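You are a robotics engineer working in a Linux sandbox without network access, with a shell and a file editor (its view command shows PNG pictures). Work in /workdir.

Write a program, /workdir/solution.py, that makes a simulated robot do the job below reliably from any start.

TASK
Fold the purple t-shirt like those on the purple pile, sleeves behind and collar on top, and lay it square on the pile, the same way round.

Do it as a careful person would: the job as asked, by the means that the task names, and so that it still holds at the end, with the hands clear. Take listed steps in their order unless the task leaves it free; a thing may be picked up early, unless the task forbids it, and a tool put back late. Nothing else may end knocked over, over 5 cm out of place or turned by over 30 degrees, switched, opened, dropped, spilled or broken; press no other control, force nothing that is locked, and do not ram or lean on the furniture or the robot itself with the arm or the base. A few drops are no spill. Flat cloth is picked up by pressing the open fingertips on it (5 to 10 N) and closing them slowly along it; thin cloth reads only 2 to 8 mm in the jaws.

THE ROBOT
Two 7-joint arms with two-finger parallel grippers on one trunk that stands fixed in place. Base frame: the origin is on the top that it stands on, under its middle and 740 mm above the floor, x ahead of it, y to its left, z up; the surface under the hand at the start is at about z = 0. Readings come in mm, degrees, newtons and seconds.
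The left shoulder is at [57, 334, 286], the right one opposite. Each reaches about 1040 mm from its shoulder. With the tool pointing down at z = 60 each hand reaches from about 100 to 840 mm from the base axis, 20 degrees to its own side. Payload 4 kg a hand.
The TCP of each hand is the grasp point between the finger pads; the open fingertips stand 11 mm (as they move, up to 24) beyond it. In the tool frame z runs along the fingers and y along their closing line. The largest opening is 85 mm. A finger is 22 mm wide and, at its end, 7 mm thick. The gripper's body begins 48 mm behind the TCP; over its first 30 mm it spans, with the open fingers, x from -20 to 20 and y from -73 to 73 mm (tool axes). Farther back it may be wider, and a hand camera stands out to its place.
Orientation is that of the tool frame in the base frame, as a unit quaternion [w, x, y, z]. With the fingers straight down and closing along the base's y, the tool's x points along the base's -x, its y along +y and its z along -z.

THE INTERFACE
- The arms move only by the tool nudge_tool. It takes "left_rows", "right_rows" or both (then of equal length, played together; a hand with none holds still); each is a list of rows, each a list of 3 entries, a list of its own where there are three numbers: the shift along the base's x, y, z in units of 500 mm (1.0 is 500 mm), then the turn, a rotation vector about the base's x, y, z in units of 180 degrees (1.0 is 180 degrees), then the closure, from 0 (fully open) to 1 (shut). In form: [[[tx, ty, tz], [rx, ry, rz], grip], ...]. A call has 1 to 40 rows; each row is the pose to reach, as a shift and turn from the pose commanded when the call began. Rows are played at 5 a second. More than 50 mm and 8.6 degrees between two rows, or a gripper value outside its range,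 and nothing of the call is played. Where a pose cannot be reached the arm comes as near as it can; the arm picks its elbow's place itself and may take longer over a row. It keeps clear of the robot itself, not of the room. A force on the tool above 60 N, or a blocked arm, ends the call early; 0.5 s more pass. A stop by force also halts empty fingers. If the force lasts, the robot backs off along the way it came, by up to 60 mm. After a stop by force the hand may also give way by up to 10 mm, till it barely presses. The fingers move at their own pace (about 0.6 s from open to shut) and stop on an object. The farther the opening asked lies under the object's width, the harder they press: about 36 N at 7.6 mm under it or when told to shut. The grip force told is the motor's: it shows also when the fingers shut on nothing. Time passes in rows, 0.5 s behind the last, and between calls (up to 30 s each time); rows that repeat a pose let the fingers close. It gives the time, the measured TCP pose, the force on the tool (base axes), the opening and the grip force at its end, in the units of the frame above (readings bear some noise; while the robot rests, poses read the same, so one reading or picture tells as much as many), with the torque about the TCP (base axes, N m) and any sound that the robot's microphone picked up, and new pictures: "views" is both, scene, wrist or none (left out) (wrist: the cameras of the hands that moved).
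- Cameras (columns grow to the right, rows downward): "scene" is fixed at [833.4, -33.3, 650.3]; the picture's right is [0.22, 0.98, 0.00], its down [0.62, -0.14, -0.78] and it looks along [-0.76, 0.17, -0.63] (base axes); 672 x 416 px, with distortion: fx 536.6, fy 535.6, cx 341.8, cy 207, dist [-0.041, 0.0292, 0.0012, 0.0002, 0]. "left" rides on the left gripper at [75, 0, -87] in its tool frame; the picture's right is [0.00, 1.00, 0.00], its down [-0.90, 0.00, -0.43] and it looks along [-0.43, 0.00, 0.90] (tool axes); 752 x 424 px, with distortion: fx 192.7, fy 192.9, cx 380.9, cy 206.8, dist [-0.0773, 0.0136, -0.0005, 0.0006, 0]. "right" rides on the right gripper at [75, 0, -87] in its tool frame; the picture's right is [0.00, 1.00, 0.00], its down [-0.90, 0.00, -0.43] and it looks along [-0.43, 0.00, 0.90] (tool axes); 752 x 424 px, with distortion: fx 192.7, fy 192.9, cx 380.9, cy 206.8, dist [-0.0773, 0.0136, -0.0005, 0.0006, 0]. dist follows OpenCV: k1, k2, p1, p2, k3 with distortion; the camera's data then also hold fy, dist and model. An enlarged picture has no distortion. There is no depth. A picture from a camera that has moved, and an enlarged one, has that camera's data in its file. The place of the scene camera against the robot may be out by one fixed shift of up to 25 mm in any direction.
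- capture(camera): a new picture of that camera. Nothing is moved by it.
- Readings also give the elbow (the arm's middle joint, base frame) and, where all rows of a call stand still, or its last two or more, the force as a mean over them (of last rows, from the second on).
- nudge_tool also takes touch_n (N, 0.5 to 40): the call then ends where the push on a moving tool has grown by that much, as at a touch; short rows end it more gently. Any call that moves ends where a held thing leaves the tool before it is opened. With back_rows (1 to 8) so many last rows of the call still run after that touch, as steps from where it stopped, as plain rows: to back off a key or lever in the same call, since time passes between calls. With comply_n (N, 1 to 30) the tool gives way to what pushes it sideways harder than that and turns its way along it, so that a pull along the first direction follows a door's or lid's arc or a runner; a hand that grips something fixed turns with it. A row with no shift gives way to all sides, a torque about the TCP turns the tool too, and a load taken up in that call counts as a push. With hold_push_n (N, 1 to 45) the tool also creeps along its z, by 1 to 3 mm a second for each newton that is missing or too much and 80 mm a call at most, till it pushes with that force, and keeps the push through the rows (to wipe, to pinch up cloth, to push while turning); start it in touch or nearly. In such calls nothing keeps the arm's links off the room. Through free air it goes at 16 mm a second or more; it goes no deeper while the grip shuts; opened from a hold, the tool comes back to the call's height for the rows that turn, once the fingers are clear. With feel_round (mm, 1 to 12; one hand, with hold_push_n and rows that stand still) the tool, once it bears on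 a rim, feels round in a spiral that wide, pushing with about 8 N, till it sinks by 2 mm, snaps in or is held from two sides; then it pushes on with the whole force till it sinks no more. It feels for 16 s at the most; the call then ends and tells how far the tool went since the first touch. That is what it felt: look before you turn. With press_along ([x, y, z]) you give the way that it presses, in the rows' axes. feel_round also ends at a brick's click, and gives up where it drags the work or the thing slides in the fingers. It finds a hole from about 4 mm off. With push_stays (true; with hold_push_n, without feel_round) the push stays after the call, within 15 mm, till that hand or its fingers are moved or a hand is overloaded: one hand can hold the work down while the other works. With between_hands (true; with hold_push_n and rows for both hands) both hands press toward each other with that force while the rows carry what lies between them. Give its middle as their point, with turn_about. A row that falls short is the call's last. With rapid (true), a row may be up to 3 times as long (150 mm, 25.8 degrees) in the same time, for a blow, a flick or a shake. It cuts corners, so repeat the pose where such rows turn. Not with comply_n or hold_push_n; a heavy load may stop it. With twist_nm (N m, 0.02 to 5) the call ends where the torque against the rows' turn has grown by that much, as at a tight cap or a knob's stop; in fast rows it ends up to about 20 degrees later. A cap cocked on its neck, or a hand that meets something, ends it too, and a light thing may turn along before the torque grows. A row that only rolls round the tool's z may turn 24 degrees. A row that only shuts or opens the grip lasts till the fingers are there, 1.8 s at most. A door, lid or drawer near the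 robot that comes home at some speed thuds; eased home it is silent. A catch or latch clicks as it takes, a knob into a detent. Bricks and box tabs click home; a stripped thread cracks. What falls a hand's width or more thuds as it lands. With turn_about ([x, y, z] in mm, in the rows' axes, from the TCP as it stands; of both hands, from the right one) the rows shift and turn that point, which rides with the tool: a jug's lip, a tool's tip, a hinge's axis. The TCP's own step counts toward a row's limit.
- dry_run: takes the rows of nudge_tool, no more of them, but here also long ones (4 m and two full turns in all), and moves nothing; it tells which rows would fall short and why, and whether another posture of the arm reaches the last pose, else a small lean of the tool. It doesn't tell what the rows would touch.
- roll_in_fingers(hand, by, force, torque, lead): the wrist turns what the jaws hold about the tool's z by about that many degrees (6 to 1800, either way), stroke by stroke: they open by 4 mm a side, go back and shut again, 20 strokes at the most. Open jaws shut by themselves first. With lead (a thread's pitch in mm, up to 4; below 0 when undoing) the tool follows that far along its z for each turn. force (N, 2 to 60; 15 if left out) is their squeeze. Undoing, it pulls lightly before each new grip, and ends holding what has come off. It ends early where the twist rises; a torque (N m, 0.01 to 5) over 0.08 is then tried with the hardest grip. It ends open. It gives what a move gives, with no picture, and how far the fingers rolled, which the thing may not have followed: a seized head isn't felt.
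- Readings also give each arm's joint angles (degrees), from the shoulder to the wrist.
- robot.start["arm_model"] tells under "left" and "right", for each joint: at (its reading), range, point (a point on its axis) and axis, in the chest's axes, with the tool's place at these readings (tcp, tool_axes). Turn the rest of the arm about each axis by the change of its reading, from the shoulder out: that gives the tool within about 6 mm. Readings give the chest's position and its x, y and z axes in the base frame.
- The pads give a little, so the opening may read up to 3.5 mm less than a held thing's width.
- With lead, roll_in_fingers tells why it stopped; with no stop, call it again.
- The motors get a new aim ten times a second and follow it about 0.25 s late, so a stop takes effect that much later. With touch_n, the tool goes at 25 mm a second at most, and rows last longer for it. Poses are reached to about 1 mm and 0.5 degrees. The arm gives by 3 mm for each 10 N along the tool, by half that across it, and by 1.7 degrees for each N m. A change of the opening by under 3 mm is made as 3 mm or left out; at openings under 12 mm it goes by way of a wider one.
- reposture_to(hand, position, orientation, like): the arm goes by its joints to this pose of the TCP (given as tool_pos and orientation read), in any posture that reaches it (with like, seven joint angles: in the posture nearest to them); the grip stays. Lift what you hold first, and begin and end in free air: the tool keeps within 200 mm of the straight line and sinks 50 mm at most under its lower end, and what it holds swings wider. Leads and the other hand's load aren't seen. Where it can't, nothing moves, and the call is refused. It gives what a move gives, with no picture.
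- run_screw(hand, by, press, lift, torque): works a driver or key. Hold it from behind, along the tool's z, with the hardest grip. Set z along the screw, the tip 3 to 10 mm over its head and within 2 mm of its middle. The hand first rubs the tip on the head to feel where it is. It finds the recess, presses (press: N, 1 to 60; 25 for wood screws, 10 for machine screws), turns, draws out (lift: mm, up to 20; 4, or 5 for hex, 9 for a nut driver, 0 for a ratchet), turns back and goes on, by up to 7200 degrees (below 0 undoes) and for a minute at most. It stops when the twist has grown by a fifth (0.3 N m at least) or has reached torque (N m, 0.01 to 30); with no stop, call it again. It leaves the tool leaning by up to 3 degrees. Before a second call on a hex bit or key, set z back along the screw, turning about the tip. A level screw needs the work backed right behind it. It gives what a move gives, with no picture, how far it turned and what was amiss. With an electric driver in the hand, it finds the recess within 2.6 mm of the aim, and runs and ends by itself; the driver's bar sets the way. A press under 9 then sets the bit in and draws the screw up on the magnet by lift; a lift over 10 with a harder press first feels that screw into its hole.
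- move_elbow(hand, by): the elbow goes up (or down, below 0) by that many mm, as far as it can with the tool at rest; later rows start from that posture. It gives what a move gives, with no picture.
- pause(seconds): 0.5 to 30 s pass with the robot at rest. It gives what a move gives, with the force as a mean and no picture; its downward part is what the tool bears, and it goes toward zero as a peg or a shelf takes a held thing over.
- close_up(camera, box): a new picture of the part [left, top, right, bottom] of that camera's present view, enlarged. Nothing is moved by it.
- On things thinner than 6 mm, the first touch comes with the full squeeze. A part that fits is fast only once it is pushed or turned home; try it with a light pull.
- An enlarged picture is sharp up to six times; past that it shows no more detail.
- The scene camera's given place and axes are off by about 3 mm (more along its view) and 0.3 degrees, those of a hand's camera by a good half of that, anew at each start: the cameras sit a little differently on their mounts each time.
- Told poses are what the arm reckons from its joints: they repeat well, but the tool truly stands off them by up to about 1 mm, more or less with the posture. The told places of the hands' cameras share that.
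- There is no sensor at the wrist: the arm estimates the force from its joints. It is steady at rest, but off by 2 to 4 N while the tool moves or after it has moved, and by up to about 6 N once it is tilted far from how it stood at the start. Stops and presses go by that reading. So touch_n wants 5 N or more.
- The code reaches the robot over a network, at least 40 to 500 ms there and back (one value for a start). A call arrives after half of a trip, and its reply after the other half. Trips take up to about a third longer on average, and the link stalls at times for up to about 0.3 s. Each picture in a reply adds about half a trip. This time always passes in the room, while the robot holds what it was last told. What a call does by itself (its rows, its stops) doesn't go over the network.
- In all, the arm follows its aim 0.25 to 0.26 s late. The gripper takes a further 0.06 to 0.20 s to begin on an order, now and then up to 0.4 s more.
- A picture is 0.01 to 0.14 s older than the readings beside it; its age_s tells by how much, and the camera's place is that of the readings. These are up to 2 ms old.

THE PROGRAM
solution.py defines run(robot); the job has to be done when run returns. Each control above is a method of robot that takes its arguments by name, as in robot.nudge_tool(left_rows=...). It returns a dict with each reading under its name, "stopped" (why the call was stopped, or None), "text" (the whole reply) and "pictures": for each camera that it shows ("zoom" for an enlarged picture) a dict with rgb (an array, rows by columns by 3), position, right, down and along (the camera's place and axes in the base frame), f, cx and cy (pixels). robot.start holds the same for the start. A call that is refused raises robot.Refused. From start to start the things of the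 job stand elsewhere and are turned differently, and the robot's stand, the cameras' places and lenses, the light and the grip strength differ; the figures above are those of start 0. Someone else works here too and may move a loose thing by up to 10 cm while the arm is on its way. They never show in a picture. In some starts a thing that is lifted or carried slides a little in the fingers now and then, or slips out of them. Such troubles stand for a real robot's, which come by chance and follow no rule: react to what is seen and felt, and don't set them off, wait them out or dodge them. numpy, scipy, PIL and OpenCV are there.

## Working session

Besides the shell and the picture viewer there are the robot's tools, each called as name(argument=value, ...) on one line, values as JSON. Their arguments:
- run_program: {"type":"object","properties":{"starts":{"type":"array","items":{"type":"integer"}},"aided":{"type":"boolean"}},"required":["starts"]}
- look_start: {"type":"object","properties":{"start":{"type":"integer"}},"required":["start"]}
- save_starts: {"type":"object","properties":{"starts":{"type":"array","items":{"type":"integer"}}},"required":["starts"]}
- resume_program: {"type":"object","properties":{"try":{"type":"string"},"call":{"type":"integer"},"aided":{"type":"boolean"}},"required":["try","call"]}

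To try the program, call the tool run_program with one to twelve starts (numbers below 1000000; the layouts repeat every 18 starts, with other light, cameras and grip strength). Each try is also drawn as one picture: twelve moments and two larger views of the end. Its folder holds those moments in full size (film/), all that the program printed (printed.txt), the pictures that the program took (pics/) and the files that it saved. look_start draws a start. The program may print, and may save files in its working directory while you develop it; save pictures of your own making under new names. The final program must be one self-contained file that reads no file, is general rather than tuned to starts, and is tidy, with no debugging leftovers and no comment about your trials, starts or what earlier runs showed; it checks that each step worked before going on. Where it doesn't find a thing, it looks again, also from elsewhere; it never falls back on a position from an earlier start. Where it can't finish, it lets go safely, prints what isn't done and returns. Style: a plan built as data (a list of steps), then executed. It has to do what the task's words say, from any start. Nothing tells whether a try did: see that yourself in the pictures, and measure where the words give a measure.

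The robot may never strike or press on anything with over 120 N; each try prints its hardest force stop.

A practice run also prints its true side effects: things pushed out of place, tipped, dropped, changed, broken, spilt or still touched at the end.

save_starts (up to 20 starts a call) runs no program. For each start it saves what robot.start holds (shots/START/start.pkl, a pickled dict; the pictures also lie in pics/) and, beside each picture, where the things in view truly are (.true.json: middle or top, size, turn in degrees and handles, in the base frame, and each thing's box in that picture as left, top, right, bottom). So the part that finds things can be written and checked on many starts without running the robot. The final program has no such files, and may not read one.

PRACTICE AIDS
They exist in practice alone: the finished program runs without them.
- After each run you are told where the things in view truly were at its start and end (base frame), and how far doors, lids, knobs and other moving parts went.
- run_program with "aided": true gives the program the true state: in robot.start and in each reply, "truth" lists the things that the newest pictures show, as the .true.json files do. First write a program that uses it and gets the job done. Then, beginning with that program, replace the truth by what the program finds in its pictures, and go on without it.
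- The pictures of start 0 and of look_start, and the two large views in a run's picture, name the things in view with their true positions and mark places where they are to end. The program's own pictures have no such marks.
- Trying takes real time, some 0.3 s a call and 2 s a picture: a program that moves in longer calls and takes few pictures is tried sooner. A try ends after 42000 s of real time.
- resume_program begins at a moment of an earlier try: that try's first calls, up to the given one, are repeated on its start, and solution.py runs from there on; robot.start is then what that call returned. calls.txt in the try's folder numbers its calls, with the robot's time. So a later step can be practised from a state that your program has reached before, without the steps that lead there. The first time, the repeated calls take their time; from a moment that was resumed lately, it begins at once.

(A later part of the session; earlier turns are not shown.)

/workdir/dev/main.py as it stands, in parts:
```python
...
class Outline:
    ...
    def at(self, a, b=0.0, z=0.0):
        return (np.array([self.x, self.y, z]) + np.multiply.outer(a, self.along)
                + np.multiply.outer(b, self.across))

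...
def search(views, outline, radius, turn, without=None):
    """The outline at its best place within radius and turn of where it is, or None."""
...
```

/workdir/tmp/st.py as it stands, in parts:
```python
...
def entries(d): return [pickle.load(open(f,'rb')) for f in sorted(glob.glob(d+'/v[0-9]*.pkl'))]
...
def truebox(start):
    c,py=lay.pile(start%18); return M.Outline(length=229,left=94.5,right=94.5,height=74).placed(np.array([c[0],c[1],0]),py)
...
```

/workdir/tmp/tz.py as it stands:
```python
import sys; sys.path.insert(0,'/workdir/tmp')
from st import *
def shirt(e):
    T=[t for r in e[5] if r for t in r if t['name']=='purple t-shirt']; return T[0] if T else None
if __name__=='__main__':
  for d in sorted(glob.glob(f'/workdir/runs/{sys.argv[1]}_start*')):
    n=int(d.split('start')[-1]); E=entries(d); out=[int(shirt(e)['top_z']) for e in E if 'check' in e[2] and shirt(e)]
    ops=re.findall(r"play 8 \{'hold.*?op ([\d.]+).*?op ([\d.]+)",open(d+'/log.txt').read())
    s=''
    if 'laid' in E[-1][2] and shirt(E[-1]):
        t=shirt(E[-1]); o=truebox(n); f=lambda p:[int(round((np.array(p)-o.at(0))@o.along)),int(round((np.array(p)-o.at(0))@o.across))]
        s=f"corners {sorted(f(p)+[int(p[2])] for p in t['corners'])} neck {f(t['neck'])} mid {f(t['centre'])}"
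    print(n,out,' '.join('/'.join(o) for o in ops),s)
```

run_program(starts=[54,55,56,59,61,62,63,64,65,67,69,70], aided=true)

```text
start 54: the program ran to its end; ended at 317 s after 135 calls; force stops 0; side effects: none; picture: runs/012_start54/film.png
truly, at the start (base frame, mm): purple t-shirt middle [335.0, 17.0, 2.0], its own corners (two of the hem, then the upper outer ends) [[540.0, 216.0, 2.0], [588.0, -114.0, 2.0], [258.0, -249.0, 3.0], [184.0, 250.0, 3.0]], the middle of its top edge [134.0, -13.0, 2.0], 100% lying open; folded purple t-shirt middle [346.0, 442.0, 52.0], turned 79.0 degrees; folded purple t-shirt middle [341.0, 446.0, 31.0], turned 80.0 degrees; folded purple t-shirt middle [347.0, 449.0, 10.0], turned 77.0 degrees
truly, at the end (base frame, mm): purple t-shirt middle [357.0, 443.0, 75.0], its own corners (two of the hem, then the upper outer ends) [[248.0, 434.0, 73.0], [270.0, 500.0, 70.0], [306.0, 404.0, 74.0], [326.0, 490.0, 81.0]], the middle of its top edge [248.0, 469.0, 66.0], 27% lying open; folded purple t-shirt middle [346.0, 442.0, 52.0], turned 79.0 degrees; folded purple t-shirt middle [341.0, 446.0, 31.0], turned 80.0 degrees; folded purple t-shirt middle [347.0, 449.0, 10.0], turned 77.0 degrees
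layout 0 ('left side', 'shirt', 60, -70, 8) None
fold the left side in: the shirt has moved
The shirt lies folded on the pile.
end x=244.9 y=472.3 heading=-14.7 length=213.5 left=84.9 right=87.4 height=87.0 real 6662

start 55: the program ran to its end; ended at 308 s after 125 calls; force stops 0; side effects: none; picture: runs/012_start55/film.png
truly, at the start (base frame, mm): purple t-shirt middle [308.0, -46.0, 2.0], its own corners (two of the hem, then the upper outer ends) [[515.0, 151.0, 2.0], [560.0, -179.0, 2.0], [228.0, -311.0, 3.0], [160.0, 189.0, 3.0]], the middle of its top edge [107.0, -73.0, 2.0], 100% lying open; folded purple t-shirt middle [350.0, 389.0, 52.0], turned 106.0 degrees; folded purple t-shirt middle [346.0, 381.0, 31.0], turned 107.0 degrees; folded purple t-shirt middle [349.0, 387.0, 10.0], turned 104.0 degrees
truly, at the end (base frame, mm): purple t-shirt middle [415.0, -31.0, 24.0], its own corners (two of the hem, then the upper outer ends) [[441.0, -58.0, 2.0], [527.0, -39.0, 2.0], [437.0, 65.0, 1.0], [441.0, -7.0, 42.0]], the middle of its top edge [432.0, -50.0, 2.0], 20% lying open
layout 1 None ('lay the', 'left', 2, 6)
opening after 0.0
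lay the packet on the pile: the cloth slipped from a hand
lay the packet on the pile: the shirt is not to be seen in the shape expected. Not done: lay the packet on the pile; square it with the pile
end x=572.8 y=16.9 heading=179.5 length=224.9 left=97.3 right=89.9 height=10.0 real 6589

start 56: the program ran to its end; ended at 329 s after 152 calls; force stops 0; side effects: none; picture: runs/012_start56/film.png
truly, at the start (base frame, mm): purple t-shirt middle [331.0, 44.0, 2.0], its own corners (two of the hem, then the upper outer ends) [[581.0, 181.0, 2.0], [541.0, -149.0, 2.0], [186.0, -193.0, 3.0], [248.0, 308.0, 3.0]], the middle of its top edge [130.0, 68.0, 2.0], 100% lying open; folded purple t-shirt middle [442.0, 449.0, 52.0], turned 93.0 degrees; folded purple t-shirt middle [435.0, 441.0, 31.0], turned 94.0 degrees; folded purple t-shirt middle [440.0, 449.0, 10.0], turned 91.0 degrees
truly, at the end (base frame, mm): purple t-shirt middle [454.0, 446.0, 74.0], its own corners (two of the hem, then the upper outer ends) [[351.0, 389.0, 70.0], [345.0, 490.0, 67.0], [413.0, 403.0, 71.0], [414.0, 486.0, 76.0]], the middle of its top edge [342.0, 453.0, 65.0], 28% lying open; folded purple t-shirt middle [442.0, 449.0, 52.0], turned 93.0 degrees; folded purple t-shirt middle [435.0, 441.0, 31.0], turned 94.0 degrees
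layout 2 ('hem to', 'shirt', -40, 80, -6) None
fold the hem to the collar: the shirt has moved
The shirt lies folded on the pile.
end x=336.6 y=457.1 heading=-0.7 length=219.8 left=89.6 right=96.2 height=83.0 real 6545

start 59: the program ran to its end; ended at 267 s after 137 calls; force stops 0; side effects: none; picture: runs/012_start59/film.png
truly, at the start (base frame, mm): purple t-shirt middle [368.0, -3.0, 2.0], its own corners (two of the hem, then the upper outer ends) [[597.0, 166.0, 2.0], [601.0, -167.0, 2.0], [256.0, -257.0, 3.0], [250.0, 248.0, 3.0]], the middle of its top edge [165.0, -6.0, 2.0], 100% lying open; folded purple t-shirt middle [313.0, 453.0, 52.0], turned 57.0 degrees; folded purple t-shirt middle [308.0, 448.0, 31.0], turned 58.0 degrees; folded purple t-shirt middle [316.0, 450.0, 10.0], turned 56.0 degrees
truly, at the end (base frame, mm): purple t-shirt middle [320.0, 445.0, 75.0], its own corners (two of the hem, then the upper outer ends) [[217.0, 466.0, 75.0], [250.0, 539.0, 68.0], [257.0, 417.0, 72.0], [317.0, 501.0, 76.0]], the middle of its top edge [236.0, 510.0, 69.0], 26% lying open; folded purple t-shirt middle [313.0, 453.0, 52.0], turned 57.0 degrees; folded purple t-shirt middle [308.0, 448.0, 31.0], turned 58.0 degrees; folded purple t-shirt middle [316.0, 450.0, 10.0], turned 56.0 degrees
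layout 5 None None
The shirt lies folded on the pile.
end x=220.8 y=512.1 heading=-33.8 length=212.7 left=85.7 right=83.8 height=84.0 real 6738

start 61: the program ran to its end; ended at 252 s after 124 calls; force stops 0; side effects: none; picture: runs/012_start61/film.png
truly, at the start (base frame, mm): purple t-shirt middle [307.0, 47.0, 2.0], its own corners (two of the hem, then the upper outer ends) [[565.0, 169.0, 2.0], [504.0, -159.0, 2.0], [148.0, -180.0, 3.0], [240.0, 316.0, 3.0]], the middle of its top edge [108.0, 84.0, 2.0], 100% lying open; folded purple t-shirt middle [377.0, 477.0, 52.0], turned 87.0 degrees; folded purple t-shirt middle [371.0, 474.0, 31.0], turned 88.0 degrees; folded purple t-shirt middle [377.0, 482.0, 10.0], turned 86.0 degrees
truly, at the end (base frame, mm): purple t-shirt middle [410.0, 47.0, 25.0], its own corners (two of the hem, then the upper outer ends) [[462.0, 20.0, 3.0], [473.0, 69.0, 4.0], [374.0, 12.0, 14.0], [411.0, 116.0, 8.0]], the middle of its top edge [463.0, 49.0, 2.0], 16% lying open
layout 7 None ('lay the', 'right', 1, 5)
opening after 0.0
lay the packet on the pile: the cloth slipped from a hand
lay the packet on the pile: the shirt is not to be seen in the shape expected. Not done: lay the packet on the pile; square it with the pile
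end x=577.3 y=6.0 heading=180.6 length=222.4 left=90.5 right=91.3 height=10.0 real 6064

start 62: the program ran to its end; ended at 254 s after 123 calls; force stops 0; side effects: none; picture: runs/012_start62/film.png
truly, at the start (base frame, mm): purple t-shirt middle [306.0, 45.0, 2.0], its own corners (two of the hem, then the upper outer ends) [[500.0, 254.0, 2.0], [566.0, -73.0, 2.0], [243.0, -225.0, 3.0], [144.0, 269.0, 3.0]], the middle of its top edge [107.0, 5.0, 2.0], 100% lying open; folded purple t-shirt middle [358.0, 525.0, 52.0], turned 111.0 degrees; folded purple t-shirt middle [355.0, 520.0, 31.0], turned 112.0 degrees; folded purple t-shirt middle [357.0, 526.0, 10.0], turned 109.0 degrees
truly, at the end (base frame, mm): purple t-shirt middle [365.0, 526.0, 74.0], its own corners (two of the hem, then the upper outer ends) [[294.0, 445.0, 77.0], [240.0, 556.0, 77.0], [340.0, 479.0, 71.0], [327.0, 538.0, 74.0]], the middle of its top edge [265.0, 473.0, 65.0], 30% lying open; folded purple t-shirt middle [355.0, 520.0, 31.0], turned 112.0 degrees; folded purple t-shirt middle [357.0, 526.0, 10.0], turned 109.0 degrees
layout 8 None ('right side', 'left', 1, 6)
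opening after 0.0
The shirt lies folded on the pile.
end x=253.0 y=475.2 heading=24.2 length=220.6 left=97.7 right=94.0 height=86.0 real 6274

start 63: the program ran to its end; ended at 273 s after 130 calls; force stops 0; side effects: none; picture: runs/012_start63/film.png
truly, at the start (base frame, mm): purple t-shirt middle [288.0, 33.0, 2.0], its own corners (two of the hem, then the upper outer ends) [[555.0, 133.0, 2.0], [468.0, -189.0, 2.0], [111.0, -181.0, 3.0], [243.0, 306.0, 3.0]], the middle of its top edge [92.0, 86.0, 2.0], 100% lying open; folded purple t-shirt middle [412.0, 443.0, 52.0], turned 110.0 degrees; folded purple t-shirt middle [409.0, 438.0, 31.0], turned 111.0 degrees; folded purple t-shirt middle [411.0, 444.0, 10.0], turned 109.0 degrees
truly, at the end (base frame, mm): purple t-shirt middle [427.0, 449.0, 74.0], its own corners (two of the hem, then the upper outer ends) [[353.0, 352.0, 74.0], [306.0, 451.0, 68.0], [401.0, 397.0, 72.0], [387.0, 480.0, 77.0]], the middle of its top edge [322.0, 411.0, 68.0], 27% lying open; folded purple t-shirt middle [412.0, 443.0, 52.0], turned 110.0 degrees; folded purple t-shirt middle [409.0, 438.0, 31.0], turned 111.0 degrees; folded purple t-shirt middle [411.0, 444.0, 10.0], turned 109.0 degrees
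layout 9 ('turn the', 'shirt', 50, 70, 5) None
turn the packet round: the shirt has moved
The shirt lies folded on the pile.
end x=309.5 y=407.6 heading=22.0 length=217.9 left=85.7 right=98.1 height=80.0 real 6108

start 64: the program ran to its end; ended at 331 s after 138 calls; force stops 0; side effects: none; picture: runs/012_start64/film.png
truly, at the start (base frame, mm): purple t-shirt middle [276.0, 19.0, 2.0], its own corners (two of the hem, then the upper outer ends) [[503.0, 192.0, 2.0], [512.0, -141.0, 2.0], [168.0, -237.0, 3.0], [154.0, 268.0, 3.0]], the middle of its top edge [73.0, 13.0, 2.0], 100% lying open; folded purple t-shirt middle [422.0, 451.0, 52.0], turned 68.0 degrees; folded purple t-shirt middle [416.0, 448.0, 31.0], turned 69.0 degrees; folded purple t-shirt middle [424.0, 449.0, 10.0], turned 66.0 degrees
truly, at the end (base frame, mm): purple t-shirt middle [443.0, 437.0, 75.0], its own corners (two of the hem, then the upper outer ends) [[333.0, 472.0, 68.0], [521.0, 340.0, 24.0], [371.0, 436.0, 81.0], [411.0, 489.0, 71.0]], the middle of its top edge [323.0, 492.0, 64.0], 31% lying open; folded purple t-shirt middle [422.0, 451.0, 52.0], turned 68.0 degrees; folded purple t-shirt middle [416.0, 448.0, 31.0], turned 69.0 degrees; folded purple t-shirt middle [424.0, 449.0, 10.0], turned 66.0 degrees
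layout 10 None ('hem to', 'right', 3, 5)
opening after 0.0
The shirt lies folded on the pile.
end x=314.3 y=494.3 heading=-24.4 length=241.3 left=91.6 right=80.3 height=91.0 real 7146

start 65: the program ran to its end; ended at 255 s after 122 calls; force stops 0; side effects: none; picture: runs/012_start65/film.png
truly, at the start (base frame, mm): purple t-shirt middle [355.0, 71.0, 2.0], its own corners (two of the hem, then the upper outer ends) [[592.0, 229.0, 2.0], [580.0, -104.0, 2.0], [232.0, -176.0, 3.0], [250.0, 328.0, 3.0]], the middle of its top edge [152.0, 79.0, 2.0], 100% lying open; folded purple t-shirt middle [387.0, 498.0, 52.0], turned 120.0 degrees; folded purple t-shirt middle [386.0, 495.0, 31.0], turned 121.0 degrees; folded purple t-shirt middle [387.0, 503.0, 10.0], turned 119.0 degrees
truly, at the end (base frame, mm): purple t-shirt middle [415.0, 504.0, 77.0], its own corners (two of the hem, then the upper outer ends) [[359.0, 423.0, 73.0], [281.0, 482.0, 68.0], [434.0, 447.0, 83.0], [367.0, 518.0, 86.0]], the middle of its top edge [333.0, 430.0, 64.0], 26% lying open; folded purple t-shirt middle [387.0, 498.0, 52.0], turned 120.0 degrees; folded purple t-shirt middle [386.0, 495.0, 31.0], turned 121.0 degrees
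layout 11 None None
The shirt lies folded on the pile.
end x=306.2 y=438.9 heading=39.6 length=214.1 left=76.8 right=96.8 height=93.0 real 6226

start 67: the program ran to its end; ended at 278 s after 136 calls; force stops 0; side effects: none; picture: runs/012_start67/film.png
truly, at the start (base frame, mm): purple t-shirt middle [284.0, -34.0, 2.0], its own corners (two of the hem, then the upper outer ends) [[469.0, 183.0, 2.0], [549.0, -140.0, 2.0], [233.0, -306.0, 3.0], [112.0, 184.0, 3.0]], the middle of its top edge [87.0, -82.0, 2.0], 100% lying open; folded purple t-shirt middle [325.0, 389.0, 52.0], turned 117.0 degrees; folded purple t-shirt middle [323.0, 386.0, 31.0], turned 118.0 degrees; folded purple t-shirt middle [325.0, 395.0, 10.0], turned 116.0 degrees
truly, at the end (base frame, mm): purple t-shirt middle [342.0, 395.0, 74.0], its own corners (two of the hem, then the upper outer ends) [[268.0, 305.0, 74.0], [232.0, 385.0, 69.0], [327.0, 342.0, 71.0], [295.0, 413.0, 77.0]], the middle of its top edge [241.0, 345.0, 69.0], 28% lying open; folded purple t-shirt middle [325.0, 389.0, 52.0], turned 117.0 degrees
layout 13 ('lay the', 'shirt', -50, 60, 5) None
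lay the packet on the pile: the shirt has moved
The shirt lies folded on the pile.
end x=230.2 y=344.1 heading=25.1 length=216.8 left=90.2 right=90.7 height=86.0 real 6236

start 69: the program ran to its end; ended at 258 s after 121 calls; force stops 0; side effects: none; picture: runs/012_start69/film.png
truly, at the start (base frame, mm): purple t-shirt middle [303.0, 41.0, 2.0], its own corners (two of the hem, then the upper outer ends) [[539.0, 201.0, 2.0], [529.0, -132.0, 2.0], [181.0, -208.0, 3.0], [196.0, 297.0, 3.0]], the middle of its top edge [100.0, 47.0, 2.0], 100% lying open; folded purple t-shirt middle [435.0, 459.0, 52.0], turned 83.0 degrees; folded purple t-shirt middle [429.0, 460.0, 31.0], turned 84.0 degrees; folded purple t-shirt middle [435.0, 467.0, 10.0], turned 81.0 degrees
truly, at the end (base frame, mm): purple t-shirt middle [445.0, 460.0, 74.0], its own corners (two of the hem, then the upper outer ends) [[330.0, 429.0, 70.0], [345.0, 528.0, 68.0], [412.0, 426.0, 71.0], [415.0, 501.0, 75.0]], the middle of its top edge [339.0, 478.0, 70.0], 27% lying open; folded purple t-shirt middle [435.0, 459.0, 52.0], turned 83.0 degrees; folded purple t-shirt middle [429.0, 460.0, 31.0], turned 84.0 degrees; folded purple t-shirt middle [435.0, 467.0, 10.0], turned 81.0 degrees
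layout 15 ('lay the', 'pile', 50, -60, 5) None
The shirt lies folded on the pile.
end x=329.2 y=483.3 heading=-8.9 length=210.8 left=88.3 right=90.3 height=85.0 real 6277

start 70: the program ran to its end; ended at 97 s after 55 calls; force stops 0; side effects: none; picture: runs/012_start70/film.png
truly, at the start (base frame, mm): purple t-shirt middle [317.0, 29.0, 2.0], its own corners (two of the hem, then the upper outer ends) [[527.0, 222.0, 2.0], [566.0, -109.0, 2.0], [232.0, -235.0, 3.0], [173.0, 267.0, 3.0]], the middle of its top edge [116.0, 6.0, 2.0], 100% lying open; folded purple t-shirt middle [389.0, 459.0, 52.0], turned 99.0 degrees; folded purple t-shirt middle [383.0, 448.0, 31.0], turned 100.0 degrees; folded purple t-shirt middle [387.0, 455.0, 10.0], turned 97.0 degrees
truly, at the end (base frame, mm): purple t-shirt middle [328.0, 26.0, 4.0], its own corners (two of the hem, then the upper outer ends) [[532.0, 76.0, 14.0], [570.0, -101.0, 2.0], [233.0, -227.0, 2.0], [238.0, 170.0, 24.0]], the middle of its top edge [126.0, 18.0, 2.0], 90% lying open
layout 16 None ('left side', 'left', 1, 5)
opening after 0.0
fold the left side in: the shirt has moved
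fold the left side in: the shirt has moved
fold the left side in: 3 tries did not do it. Not done: fold the left side in; fold the right side in; fold the hem to the collar; turn the packet round; look at the pile again; lay the packet on the pile; square it with the pile
end x=102.1 y=17.1 heading=6.6 length=449.9 left=79.9 height=4.0 real 1482
```

```bash
cd /workdir; python tmp/skew.py 012; python tmp/lz.py 012 is_on_pile 4 54 56 59 62 63 64 65 67 69
```

```text
54 dhead 1.0 head -10 dmid [ 1.  -4.6] hang L [-15, 0] R [-15, -17] end L [-35, 0] R [-34, -23] neck [ 7. 14.] foldb 1 colb 13 sk_side -3.6 sk_fold -5.2 w 181 163
54 top 94 corners [[14, -84, 78], [24, 98, 79], [215, -83, 75], [228, 80, 84]] neck [13, 8] mid [125, 3] hem [[20, -27], [29, 42]]
56 top 95 corners [[34, -96, 71], [34, 107, 67], [219, -92, 87], [234, 79, 82]] neck [20, 18] mid [130, 3] hem [[24, -53], [20, 46]]
59 top 95 corners [[8, -81, 81], [17, 101, 74], [206, -86, 79], [218, 84, 88]] neck [6, 20] mid [117, 3] hem [[17, -32], [11, 47]]
62 top 95 corners [[24, -105, 77], [23, 106, 68], [220, -91, 87], [215, 91, 77]] neck [9, -15] mid [121, -2] hem [[26, -52], [15, 71]]
63 top 98 corners [[34, -98, 77], [20, 90, 86], [223, -86, 85], [228, 85, 84]] neck [19, 1] mid [131, 1] hem [[28, -65], [18, 44]]
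64 top 104 corners [[16, -90, 70], [18, 93, 69], [250, -67, 36], [241, 74, 99]] neck [8, 1] mid [140, -5] hem [[24, -14], [249, -65]]
65 top 102 corners [[55, -109, 71], [21, 74, 72], [244, -74, 73], [223, 78, 84]] neck [34, -32] mid [142, -9] hem [[53, -51], [15, 39]]
67 top 93 corners [[33, -100, 75], [29, 90, 77], [222, -97, 82], [235, 76, 78]] neck [20, -1] mid [132, -2] hem [[26, -49], [30, 39]]
69 top 95 corners [[18, -89, 71], [31, 110, 66], [209, -92, 84], [227, 79, 83]] neck [17, 7] mid [124, 2] hem [[14, -43], [17, 58]]Traceback (most recent call last):
  File "/workdir/tmp/skew.py", line 9, in <module>
    hang=[l for l in L if 'play 18' in l][0]; end=[l for l in L if 'play 13' in l][0]
                                                  ~~~~~~~~~~~~~~~~~~~~~~~~~~~~~~~~^^^
IndexError: list index out of range
```

View /workdir/tmp/m.png

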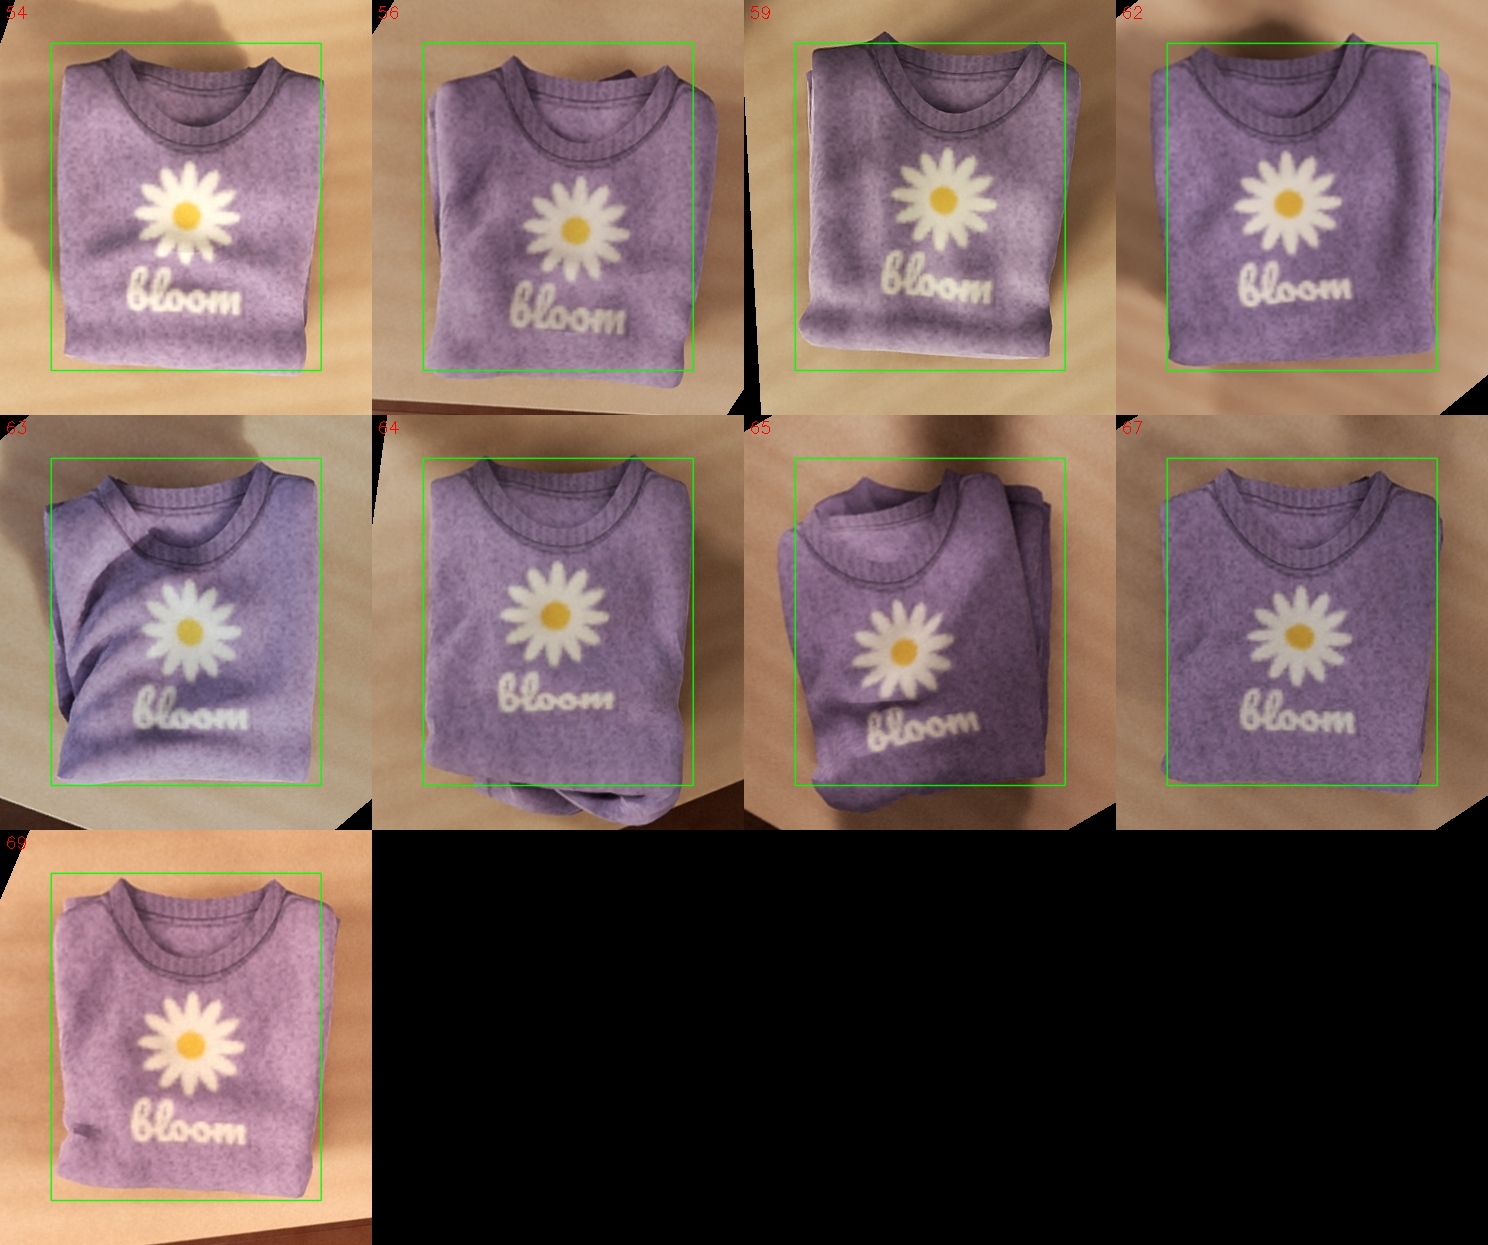

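```bash
cd /workdir; cat > tmp/hang.py <<'E'
import sys,os; sys.path.insert(0,'/workdir/tmp')
from tz import *
import ast
for run in sys.argv[1:]:
  for d in sorted(glob.glob(f'/workdir/runs/{run}_start*')):
    n=int(d.split('start')[-1]); E=entries(d); K=[k for k,e in enumerate(E) if re.search('is_on_pile',e[2])]
    L=open(d+'/log.txt').read().split('lay_on_pile')[-1].split('is_on_pile')[0].split('\n')
    try: hang=[l for l in L if 'play 18' in l][0]; end=[l for l in L if 'play 13' in l][0]
    except: continue
    g=lambda l,h:np.array(ast.literal_eval(re.search(' '+h+r' (\[.*?\])',l).group(1)),float)
    e=[e for e in E if 'lay_on_pile' in e[2]][-1]; t=shirt(e); l,r=g(hang,'l'),g(hang,'r'); mid=(l+r)[:3]/2; ac=(l-r)[:3]/np.linalg.norm((l-r)[:3]); al=np.array([ac[1],-ac[0],0])
    f=lambda p:[int(round(v)) for v in ((p-mid)@al,(p-mid)@ac,p[2]-mid[2])]
    tf=shirt(E[K[-1]]); o=truebox(n); ff=lambda p:[int(round(v)) for v in ((p-o.at(0))@o.along,(p-o.at(0))@o.across)]
    C=sorted([ff(p) for p in tf['corners']],key=lambda c:(c[0]>115,c[1]))
    op=re.findall(r'op ([\d.]+)',hang)
    print(n,n%18,'hangR',r[4:6],'endR',g(end,'r')[4:6],op,'| neck',f(t['neck']) if t else None,'hem',[f(p) for p in t['own_corners'][:2]] if t else None,'mid',f(t['centre']) if t else None,'| final neck',ff(tf['neck']),'dcol',C[0][0]-C[1][0],'dfold',C[2][0]-C[3][0])
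E
python tmp/hang.py 011 012; ls runs/012_start65/film; cat tmp/mont.py
```

```text
37 1 hangR [-15. -14.] endR [-19. -42.] ['6.8', '6.8'] | neck [-14, 7, -187] hem [[5, -52, -189], [2, 37, -187]] mid [0, -1, -79] | final neck [19, -3] dcol 6 dfold 4
39 3 hangR [-14. -25.] endR [-34. -35.] ['7.2', '7.9'] | neck [-11, -8, -188] hem [[17, -41, -186], [12, 35, -187]] mid [3, -3, -76] | final neck [13, -7] dcol 18 dfold 3
40 4 hangR [-15. -25.] endR [-35. -30.] ['6.7', '7.2'] | neck [-16, 0, -187] hem [[1, -38, -189], [4, 45, -191]] mid [0, 0, -78] | final neck [9, 4] dcol 9 dfold -4
41 5 hangR [-17. -22.] endR [-35. -14.] ['6.5', '7.6'] | neck [-20, -10, -186] hem [[5, -37, -179], [11, 37, -190]] mid [2, -5, -71] | final neck [19, -15] dcol 16 dfold 13
42 6 hangR [-15. -14.] endR [-33. -31.] ['7.0', '7.0'] | neck [-11, -1, -183] hem [[0, -49, -192], [7, 46, -187]] mid [0, 0, -76] | final neck [18, -5] dcol 2 dfold -2
43 7 hangR [-13. -22.] endR [-26. -40.] ['7.2', '6.8'] | neck [-16, 16, -191] hem [[4, -46, -189], [0, 41, -181]] mid [0, 2, -77] | final neck [11, 16] dcol 0 dfold -3
44 8 hangR [-12. -32.] endR [ 15. -45.] ['6.9', '7.1'] | neck [-10, 8, -186] hem [[15, -33, -182], [6, 29, -179]] mid [1, 2, -70] | final neck [17, -2] dcol 22 dfold 8
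46 10 hangR [-15. -23.] endR [-34. -25.] ['7.2', '7.5'] | neck [-1, -2, -184] hem [[9, -47, -180], [6, 35, -186]] mid [3, -4, -72] | final neck [20, -10] dcol 23 dfold 7
47 11 hangR [-10. -36.] endR [ 28. -37.] ['6.8', '7.2'] | neck [-12, -5, -185] hem [[15, -38, -180], [3, 42, -189]] mid [2, -3, -73] | final neck [25, -19] dcol 31 dfold 19
48 12 hangR [-14. -18.] endR [-16. -43.] ['6.9', '6.9'] | neck [-7, -1, -188] hem [[8, -37, -187], [-2, 39, -183]] mid [0, -2, -76] | final neck [13, -12] dcol 14 dfold 13
50 14 hangR [-14. -18.] endR [-12. -44.] ['6.4', '7.6'] | neck [-15, 3, -184] hem [[3, -54, -189], [-4, 47, -191]] mid [-1, 0, -77] | final neck [18, 0] dcol 12 dfold 0
53 17 hangR [-15. -14.] endR [ -6. -42.] ['6.8', '7.2'] | neck [-13, 7, -183] hem [[1, -37, -190], [3, 48, -187]] mid [-1, 3, -74] | final neck [22, -8] dcol 8 dfold 3
54 0 hangR [-15. -17.] endR [-34. -23.] ['7.8', '7.1'] | neck [-16, 9, -187] hem [[7, -23, -187], [2, 40, -177]] mid [0, 4, -74] | final neck [13, 8] dcol -10 dfold -13
56 2 hangR [-15. -24.] endR [-16. -45.] ['6.3', '5.7'] | neck [-12, 18, -187] hem [[15, -47, -190], [0, 40, -192]] mid [1, 2, -78] | final neck [20, 18] dcol 0 dfold -15
59 5 hangR [-16. -24.] endR [-35. -14.] ['7.3', '7.6'] | neck [-20, 7, -190] hem [[2, -37, -184], [0, 32, -191]] mid [-4, -3, -78] | final neck [6, 20] dcol -9 dfold -12
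62 8 hangR [-13. -31.] endR [ 11. -45.] ['6.5', '6.8'] | neck [-22, -9, -192] hem [[-1, -45, -184], [10, 64, -184]] mid [-1, 0, -78] | final neck [9, -15] dcol 1 dfold 5
63 9 hangR [-13. -23.] endR [  6. -41.] ['7.2', '6.8'] | neck [-12, 3, -185] hem [[10, -51, -182], [-2, 41, -187]] mid [0, 2, -72] | final neck [19, 1] dcol 14 dfold -5
64 10 hangR [-16. -24.] endR [-34. -23.] ['4.5', '7.5'] | neck [-4, -9, -193] hem [[14, -17, -177], [-12, -57, 30]] mid [6, -10, -60] | final neck [8, 1] dcol -2 dfold 9
65 11 hangR [-10. -34.] endR [ 26. -35.] ['6.8', '8.0'] | neck [-7, -15, -179] hem [[16, -31, -170], [21, 33, -190]] mid [5, -7, -67] | final neck [34, -32] dcol 34 dfold 21
67 13 hangR [-15. -14.] endR [-10. -42.] ['7.2', '6.4'] | neck [-11, 9, -187] hem [[7, -41, -188], [1, 43, -178]] mid [1, 4, -74] | final neck [20, -1] dcol 4 dfold -13
69 15 hangR [-15. -20.] endR [-32. -39.] ['7.2', '7.6'] | neck [-7, -5, -182] hem [[7, -52, -190], [9, 43, -190]] mid [2, -3, -75] | final neck [17, 7] dcol -13 dfold -18
00_0s.png
01_29s.png
02_44s.png
03_62s.png
04_79s.png
05_93s.png
06_112s.png
07_128s.png
08_165s.png
09_199s.png
10_225s.png
11_255s.png
import sys,cv2,numpy as np
def mont(files,out,cols=2,w=752):
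    ims=[]
    for f in files:
        im=cv2.imread(f) if isinstance(f,str) else f
        h=int(im.shape[0]*w/im.shape[1]); im=cv2.resize(im,(w,h),interpolation=cv2.INTER_CUBIC)
        if isinstance(f,str): cv2.putText(im,f.split('/')[-1],(5,18),0,0.55,(0,255,255),1)
        ims.append(im)
    rows=[]
    for a in range(0,len(ims),cols):
        r=ims[a:a+cols]; H=max(i.shape[0] for i in r)
        r=[np.pad(i,((0,H-i.shape[0]),(0,0),(0,0))) for i in r]+[np.zeros((H,w,3),'u1')]*(cols-len(r))
        rows.append(np.hstack(r))
    cv2.imwrite(out,np.vstack(rows))
if __name__=='__main__':
    mont(sys.argv[3:],'/workdir/tmp/m.png',int(sys.argv[1]),int(sys.argv[2]))
```

View /workdir/runs/012_start65/film.png

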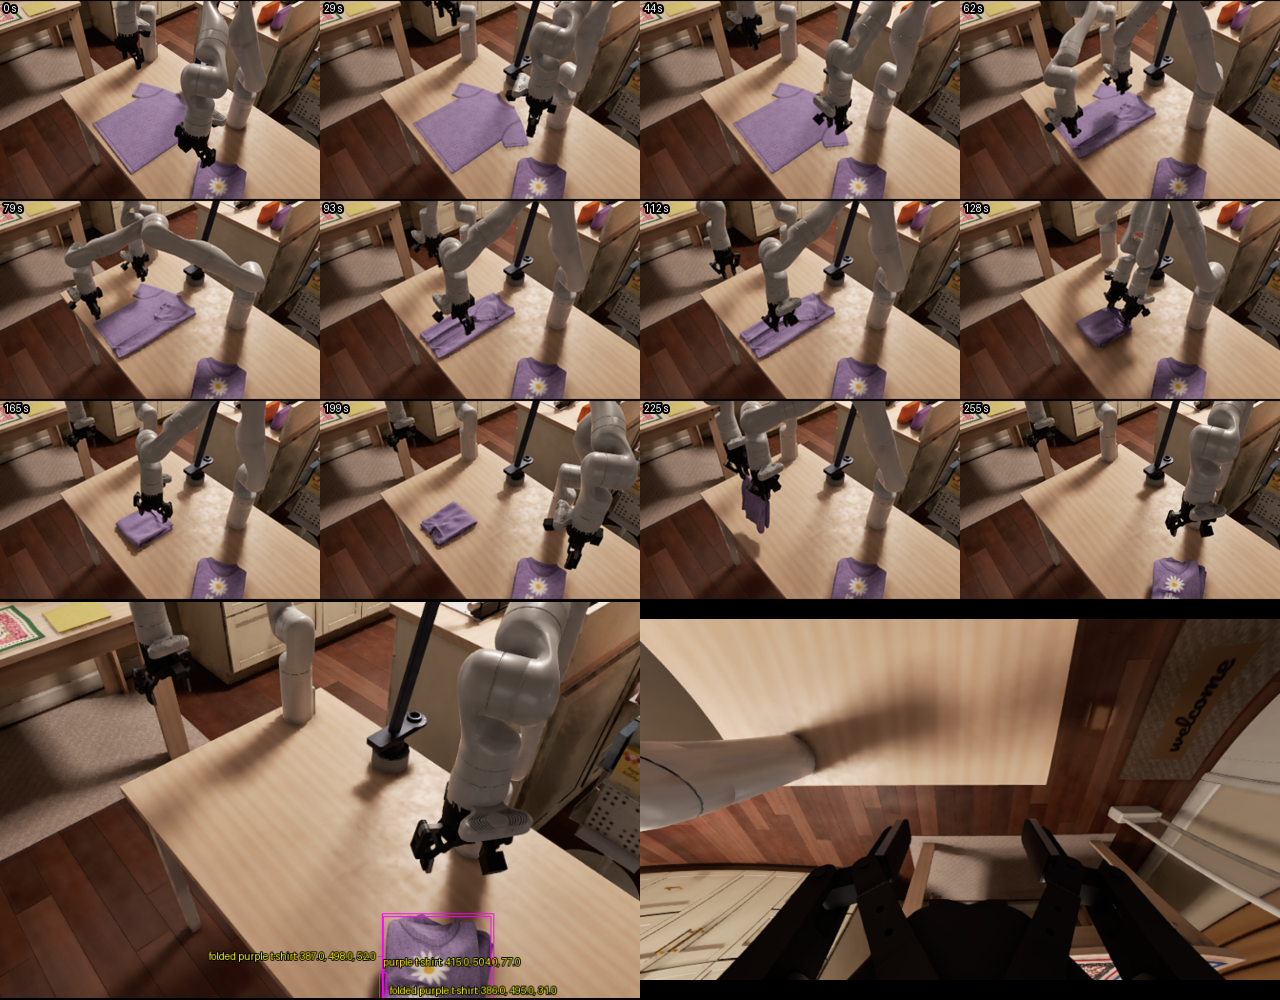

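```bash
cd /workdir; python tmp/hang.py 011 012 > tmp/hang.txt; python - <<'E'
import re,numpy as np
R=[]
for l in open('/workdir/tmp/hang.txt'):
    v=[float(x) for x in re.findall(r'-?\d+\.?\d*',l)]
    n=v[0]
    if n in(64,62): continue
    hl,et,el,opl,opr=v[3],v[4],v[5],v[6],v[7]; neck=v[8:11]; h0=v[11:14]; h1=v[14:17]; mid=v[17:20]; fn=v[20:22]; dcol,dfold=v[22:24]
    R.append((n,et+35,-hl-14,-el-14,n>53,h0[2]-h1[2],neck[1],opr-opl,fn[0],fn[1],dcol,dfold))
R=np.array(R); names='n dtilt dleanhang dleanend run dz neckb dop fa fb dcol dfold'.split()
def fit(y,xs):
    X=np.column_stack([np.ones(len(R))]+[R[:,names.index(x)] for x in xs]); Y=R[:,names.index(y)]
    c=np.linalg.lstsq(X,Y,rcond=None)[0]; r=Y-X@c; s=r.std()*np.sqrt(len(R)/(len(R)-len(c))); se=s*np.sqrt(np.diag(np.linalg.inv(X.T@X)))
    print(y,'=',*['%+.2f(%.2f)%s'%(a,e,x) for a,e,x in zip(c,se,['']+xs)],' sd %.1f'%s)
for y in ('fa','fb','dcol','dfold'):
    fit(y,['run','dtilt']); fit(y,['run','dtilt','dleanhang']); fit(y,['run','dtilt','dleanhang','dleanend']); fit(y,['run','dtilt','dz','neckb']); print()
fit('dz',['dleanhang']); fit('dz',['dleanhang','dop']); fit('neckb',['dleanhang','dop'])
E
grep -A40 lay_on_pile runs/012_start65/log.txt | cut -c1-250 | head -16
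```

```text
fa = +13.41(1.64) +0.68(2.23)run +0.20(0.05)dtilt  sd 4.7
fa = +14.09(1.93) +0.64(2.26)run +0.23(0.06)dtilt -0.14(0.21)dleanhang  sd 4.7
fa = +16.76(3.80) +0.31(2.33)run +0.28(0.09)dtilt -0.24(0.24)dleanhang -0.13(0.16)dleanend  sd 4.8
fa = +13.95(1.58) +1.17(2.21)run +0.18(0.05)dtilt +0.06(0.20)dz -0.20(0.17)neckb  sd 4.4

fb = +0.77(3.80) +9.30(5.17)run -0.33(0.12)dtilt  sd 10.8
fb = +1.00(4.55) +9.28(5.34)run -0.32(0.15)dtilt -0.05(0.49)dleanhang  sd 11.2
fb = -12.84(8.10) +11.02(4.96)run -0.57(0.19)dtilt +0.45(0.51)dleanhang +0.66(0.33)dleanend  sd 10.2
fb = -1.36(2.10) +5.77(2.93)run -0.29(0.07)dtilt +0.26(0.27)dz +1.18(0.22)neckb  sd 5.9

dcol = +5.86(2.96) -12.12(4.03)run +0.43(0.09)dtilt  sd 8.4
dcol = +2.48(3.10) -11.92(3.64)run +0.30(0.10)dtilt +0.71(0.33)dleanhang  sd 7.6
dcol = +8.42(5.97) -12.67(3.66)run +0.41(0.14)dtilt +0.50(0.38)dleanhang -0.28(0.24)dleanend  sd 7.5
dcol = +7.46(2.19) -11.67(3.06)run +0.35(0.07)dtilt +0.49(0.28)dz -0.35(0.23)neckb  sd 6.1

dfold = -0.43(2.58) -14.08(3.51)run +0.31(0.08)dtilt  sd 7.3
dfold = -2.55(2.89) -13.96(3.39)run +0.23(0.10)dtilt +0.44(0.31)dleanhang  sd 7.1
dfold = +8.44(4.72) -15.33(2.89)run +0.43(0.11)dtilt +0.05(0.30)dleanhang -0.52(0.19)dleanend  sd 6.0
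dfold = +1.03(1.78) -13.36(2.48)run +0.24(0.06)dtilt +0.35(0.23)dz -0.40(0.19)neckb  sd 5.0

dz = -5.01(2.16) +0.75(0.21)dleanhang  sd 5.9
dz = -4.59(1.70) +0.54(0.18)dleanhang +6.54(1.93)dop  sd 4.6
neckb = +5.20(2.25) -0.14(0.23)dleanhang -9.95(2.55)dop  sd 6.1
4517 lay_on_pile
4525   play 2  t 202.6 late 2.1  l [361, 542, 280, 120, 0, 0, 42] err [-0.1, -0.8, -0.5] op 41.6 F [-2, -2, 1] r [430, -340, 220, -90, 0, 0, 42] err [-0.9, 0.1, -0.2] op 41.6 F [2, 0, 1]
4586   play 2  t 218.1 late 1.5  l [362, 89, 50, 269, 10, 0, 42] err [-0.2, 0.4, -0.0] op 41.6 F [-1, 1, -2] r [360, -58, 53, -91, 10, -14, 42] err [-0.1, -0.0, -0.4] op 41.6 F [-1, 0, 2]
4592   views 14 ['left', 'right']
4629   play 1  t 219.6 late 1.3  l [364, 89, 8, 269, 10, 0, 42] err [0.6, -0.3, 0.4] op 41.6 F [-2, 0, 0] r [375, -58, 11, -91, 10, -14, 42] err [0.6, 0.2, 0.1] op 41.6 F [-1, 0, 0]
4945   play 8 {'hold_push_n': 9} t 222.4 late 1.2  l [383, 89, 8, 269, 10, 0, 0] err [0.6, -0.8, -1.6] op 7.2 F [-2, 0, 7] r [394, -58, 11, -91, 10, -14, 0] err [2.2, 2.4, -3.5] op 8.8 F [0, -2, 8]
5259   play 11  t 225.3 late 0.7  l [487, 87, 262, 269, 0, 0, 0] err [1.0, 1.1, -5.2] op 6.8 F [0, -2, -1] r [485, -60, 262, -91, 0, -14, 0] err [-0.9, -0.4, -3.3] op 8.4 F [-1, 1, 0]
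5665   play 18  t 229.7 late 0.8  l [220, 497, 280, 299, -15, 0, 0] err [-0.3, -0.3, 1.3] op 6.8 F [0, -3, 0] r [291, 368, 280, -61, -10, -34, 0] err [-1.1, -0.2, -1.0] op 8.0 F [0, 2, -2]
5703   views 15 ['left', 'right']
5964   play 13  t 233.8 late 1.5  l [421, 607, 79, 299, -35, 0, 0] err [-0.3, -0.9, 1.3] op 6.4 F [0, -3, 2] r [491, 478, 79, -61, 26, -35, 0] err [-1.2, 0.3, 2.2] op 8.0 F [-3, 1, 2]
6064   play 1  t 235.2 late 1.2  l [421, 607, 81, 299, -35, 0, 20] err [-0.0, -0.2, 1.2] op 19.6 F [0, 0, 0] r [491, 478, 81, -61, 25, -42, 20] err [1.1, -0.6, -2.3] op 20.0 F [0, 0, 2]
6147   play 4  t 236.9 late 0.9  l [460, 628, 135, 299, -31, -4, 36] err [-1.3, 0.1, 0.3] op 36.4 F [-2, -1, -1] r [531, 499, 135, -61, 38, -33, 36] err [-0.2, -0.1, 1.8] op 36.0 F [-1, -1, -1]
6147   => shirt x=289.6 y=445.5 heading=31.2 length=219.6 left=82.7 right=92.5 height=75.0 | pile x=289.6 y=445.5 heading=31.2 length=219.6 left=82.7 right=92.5 height=55.0
6147 is_on_pile
6173   play 2  t 241.3 late 4.0  r [500, -190, 190, -61, 0, 0, 85] err [-0.4, -0.4, 0.1] op 85.2 F [1, 1, 0]
6182   play 2  t 243.9 late 0.7  r [430, -340, 220, -90, 0, 0, 85] err [0.2, 0.1, -0.9] op 85.2 F [0, 1, 1]
```

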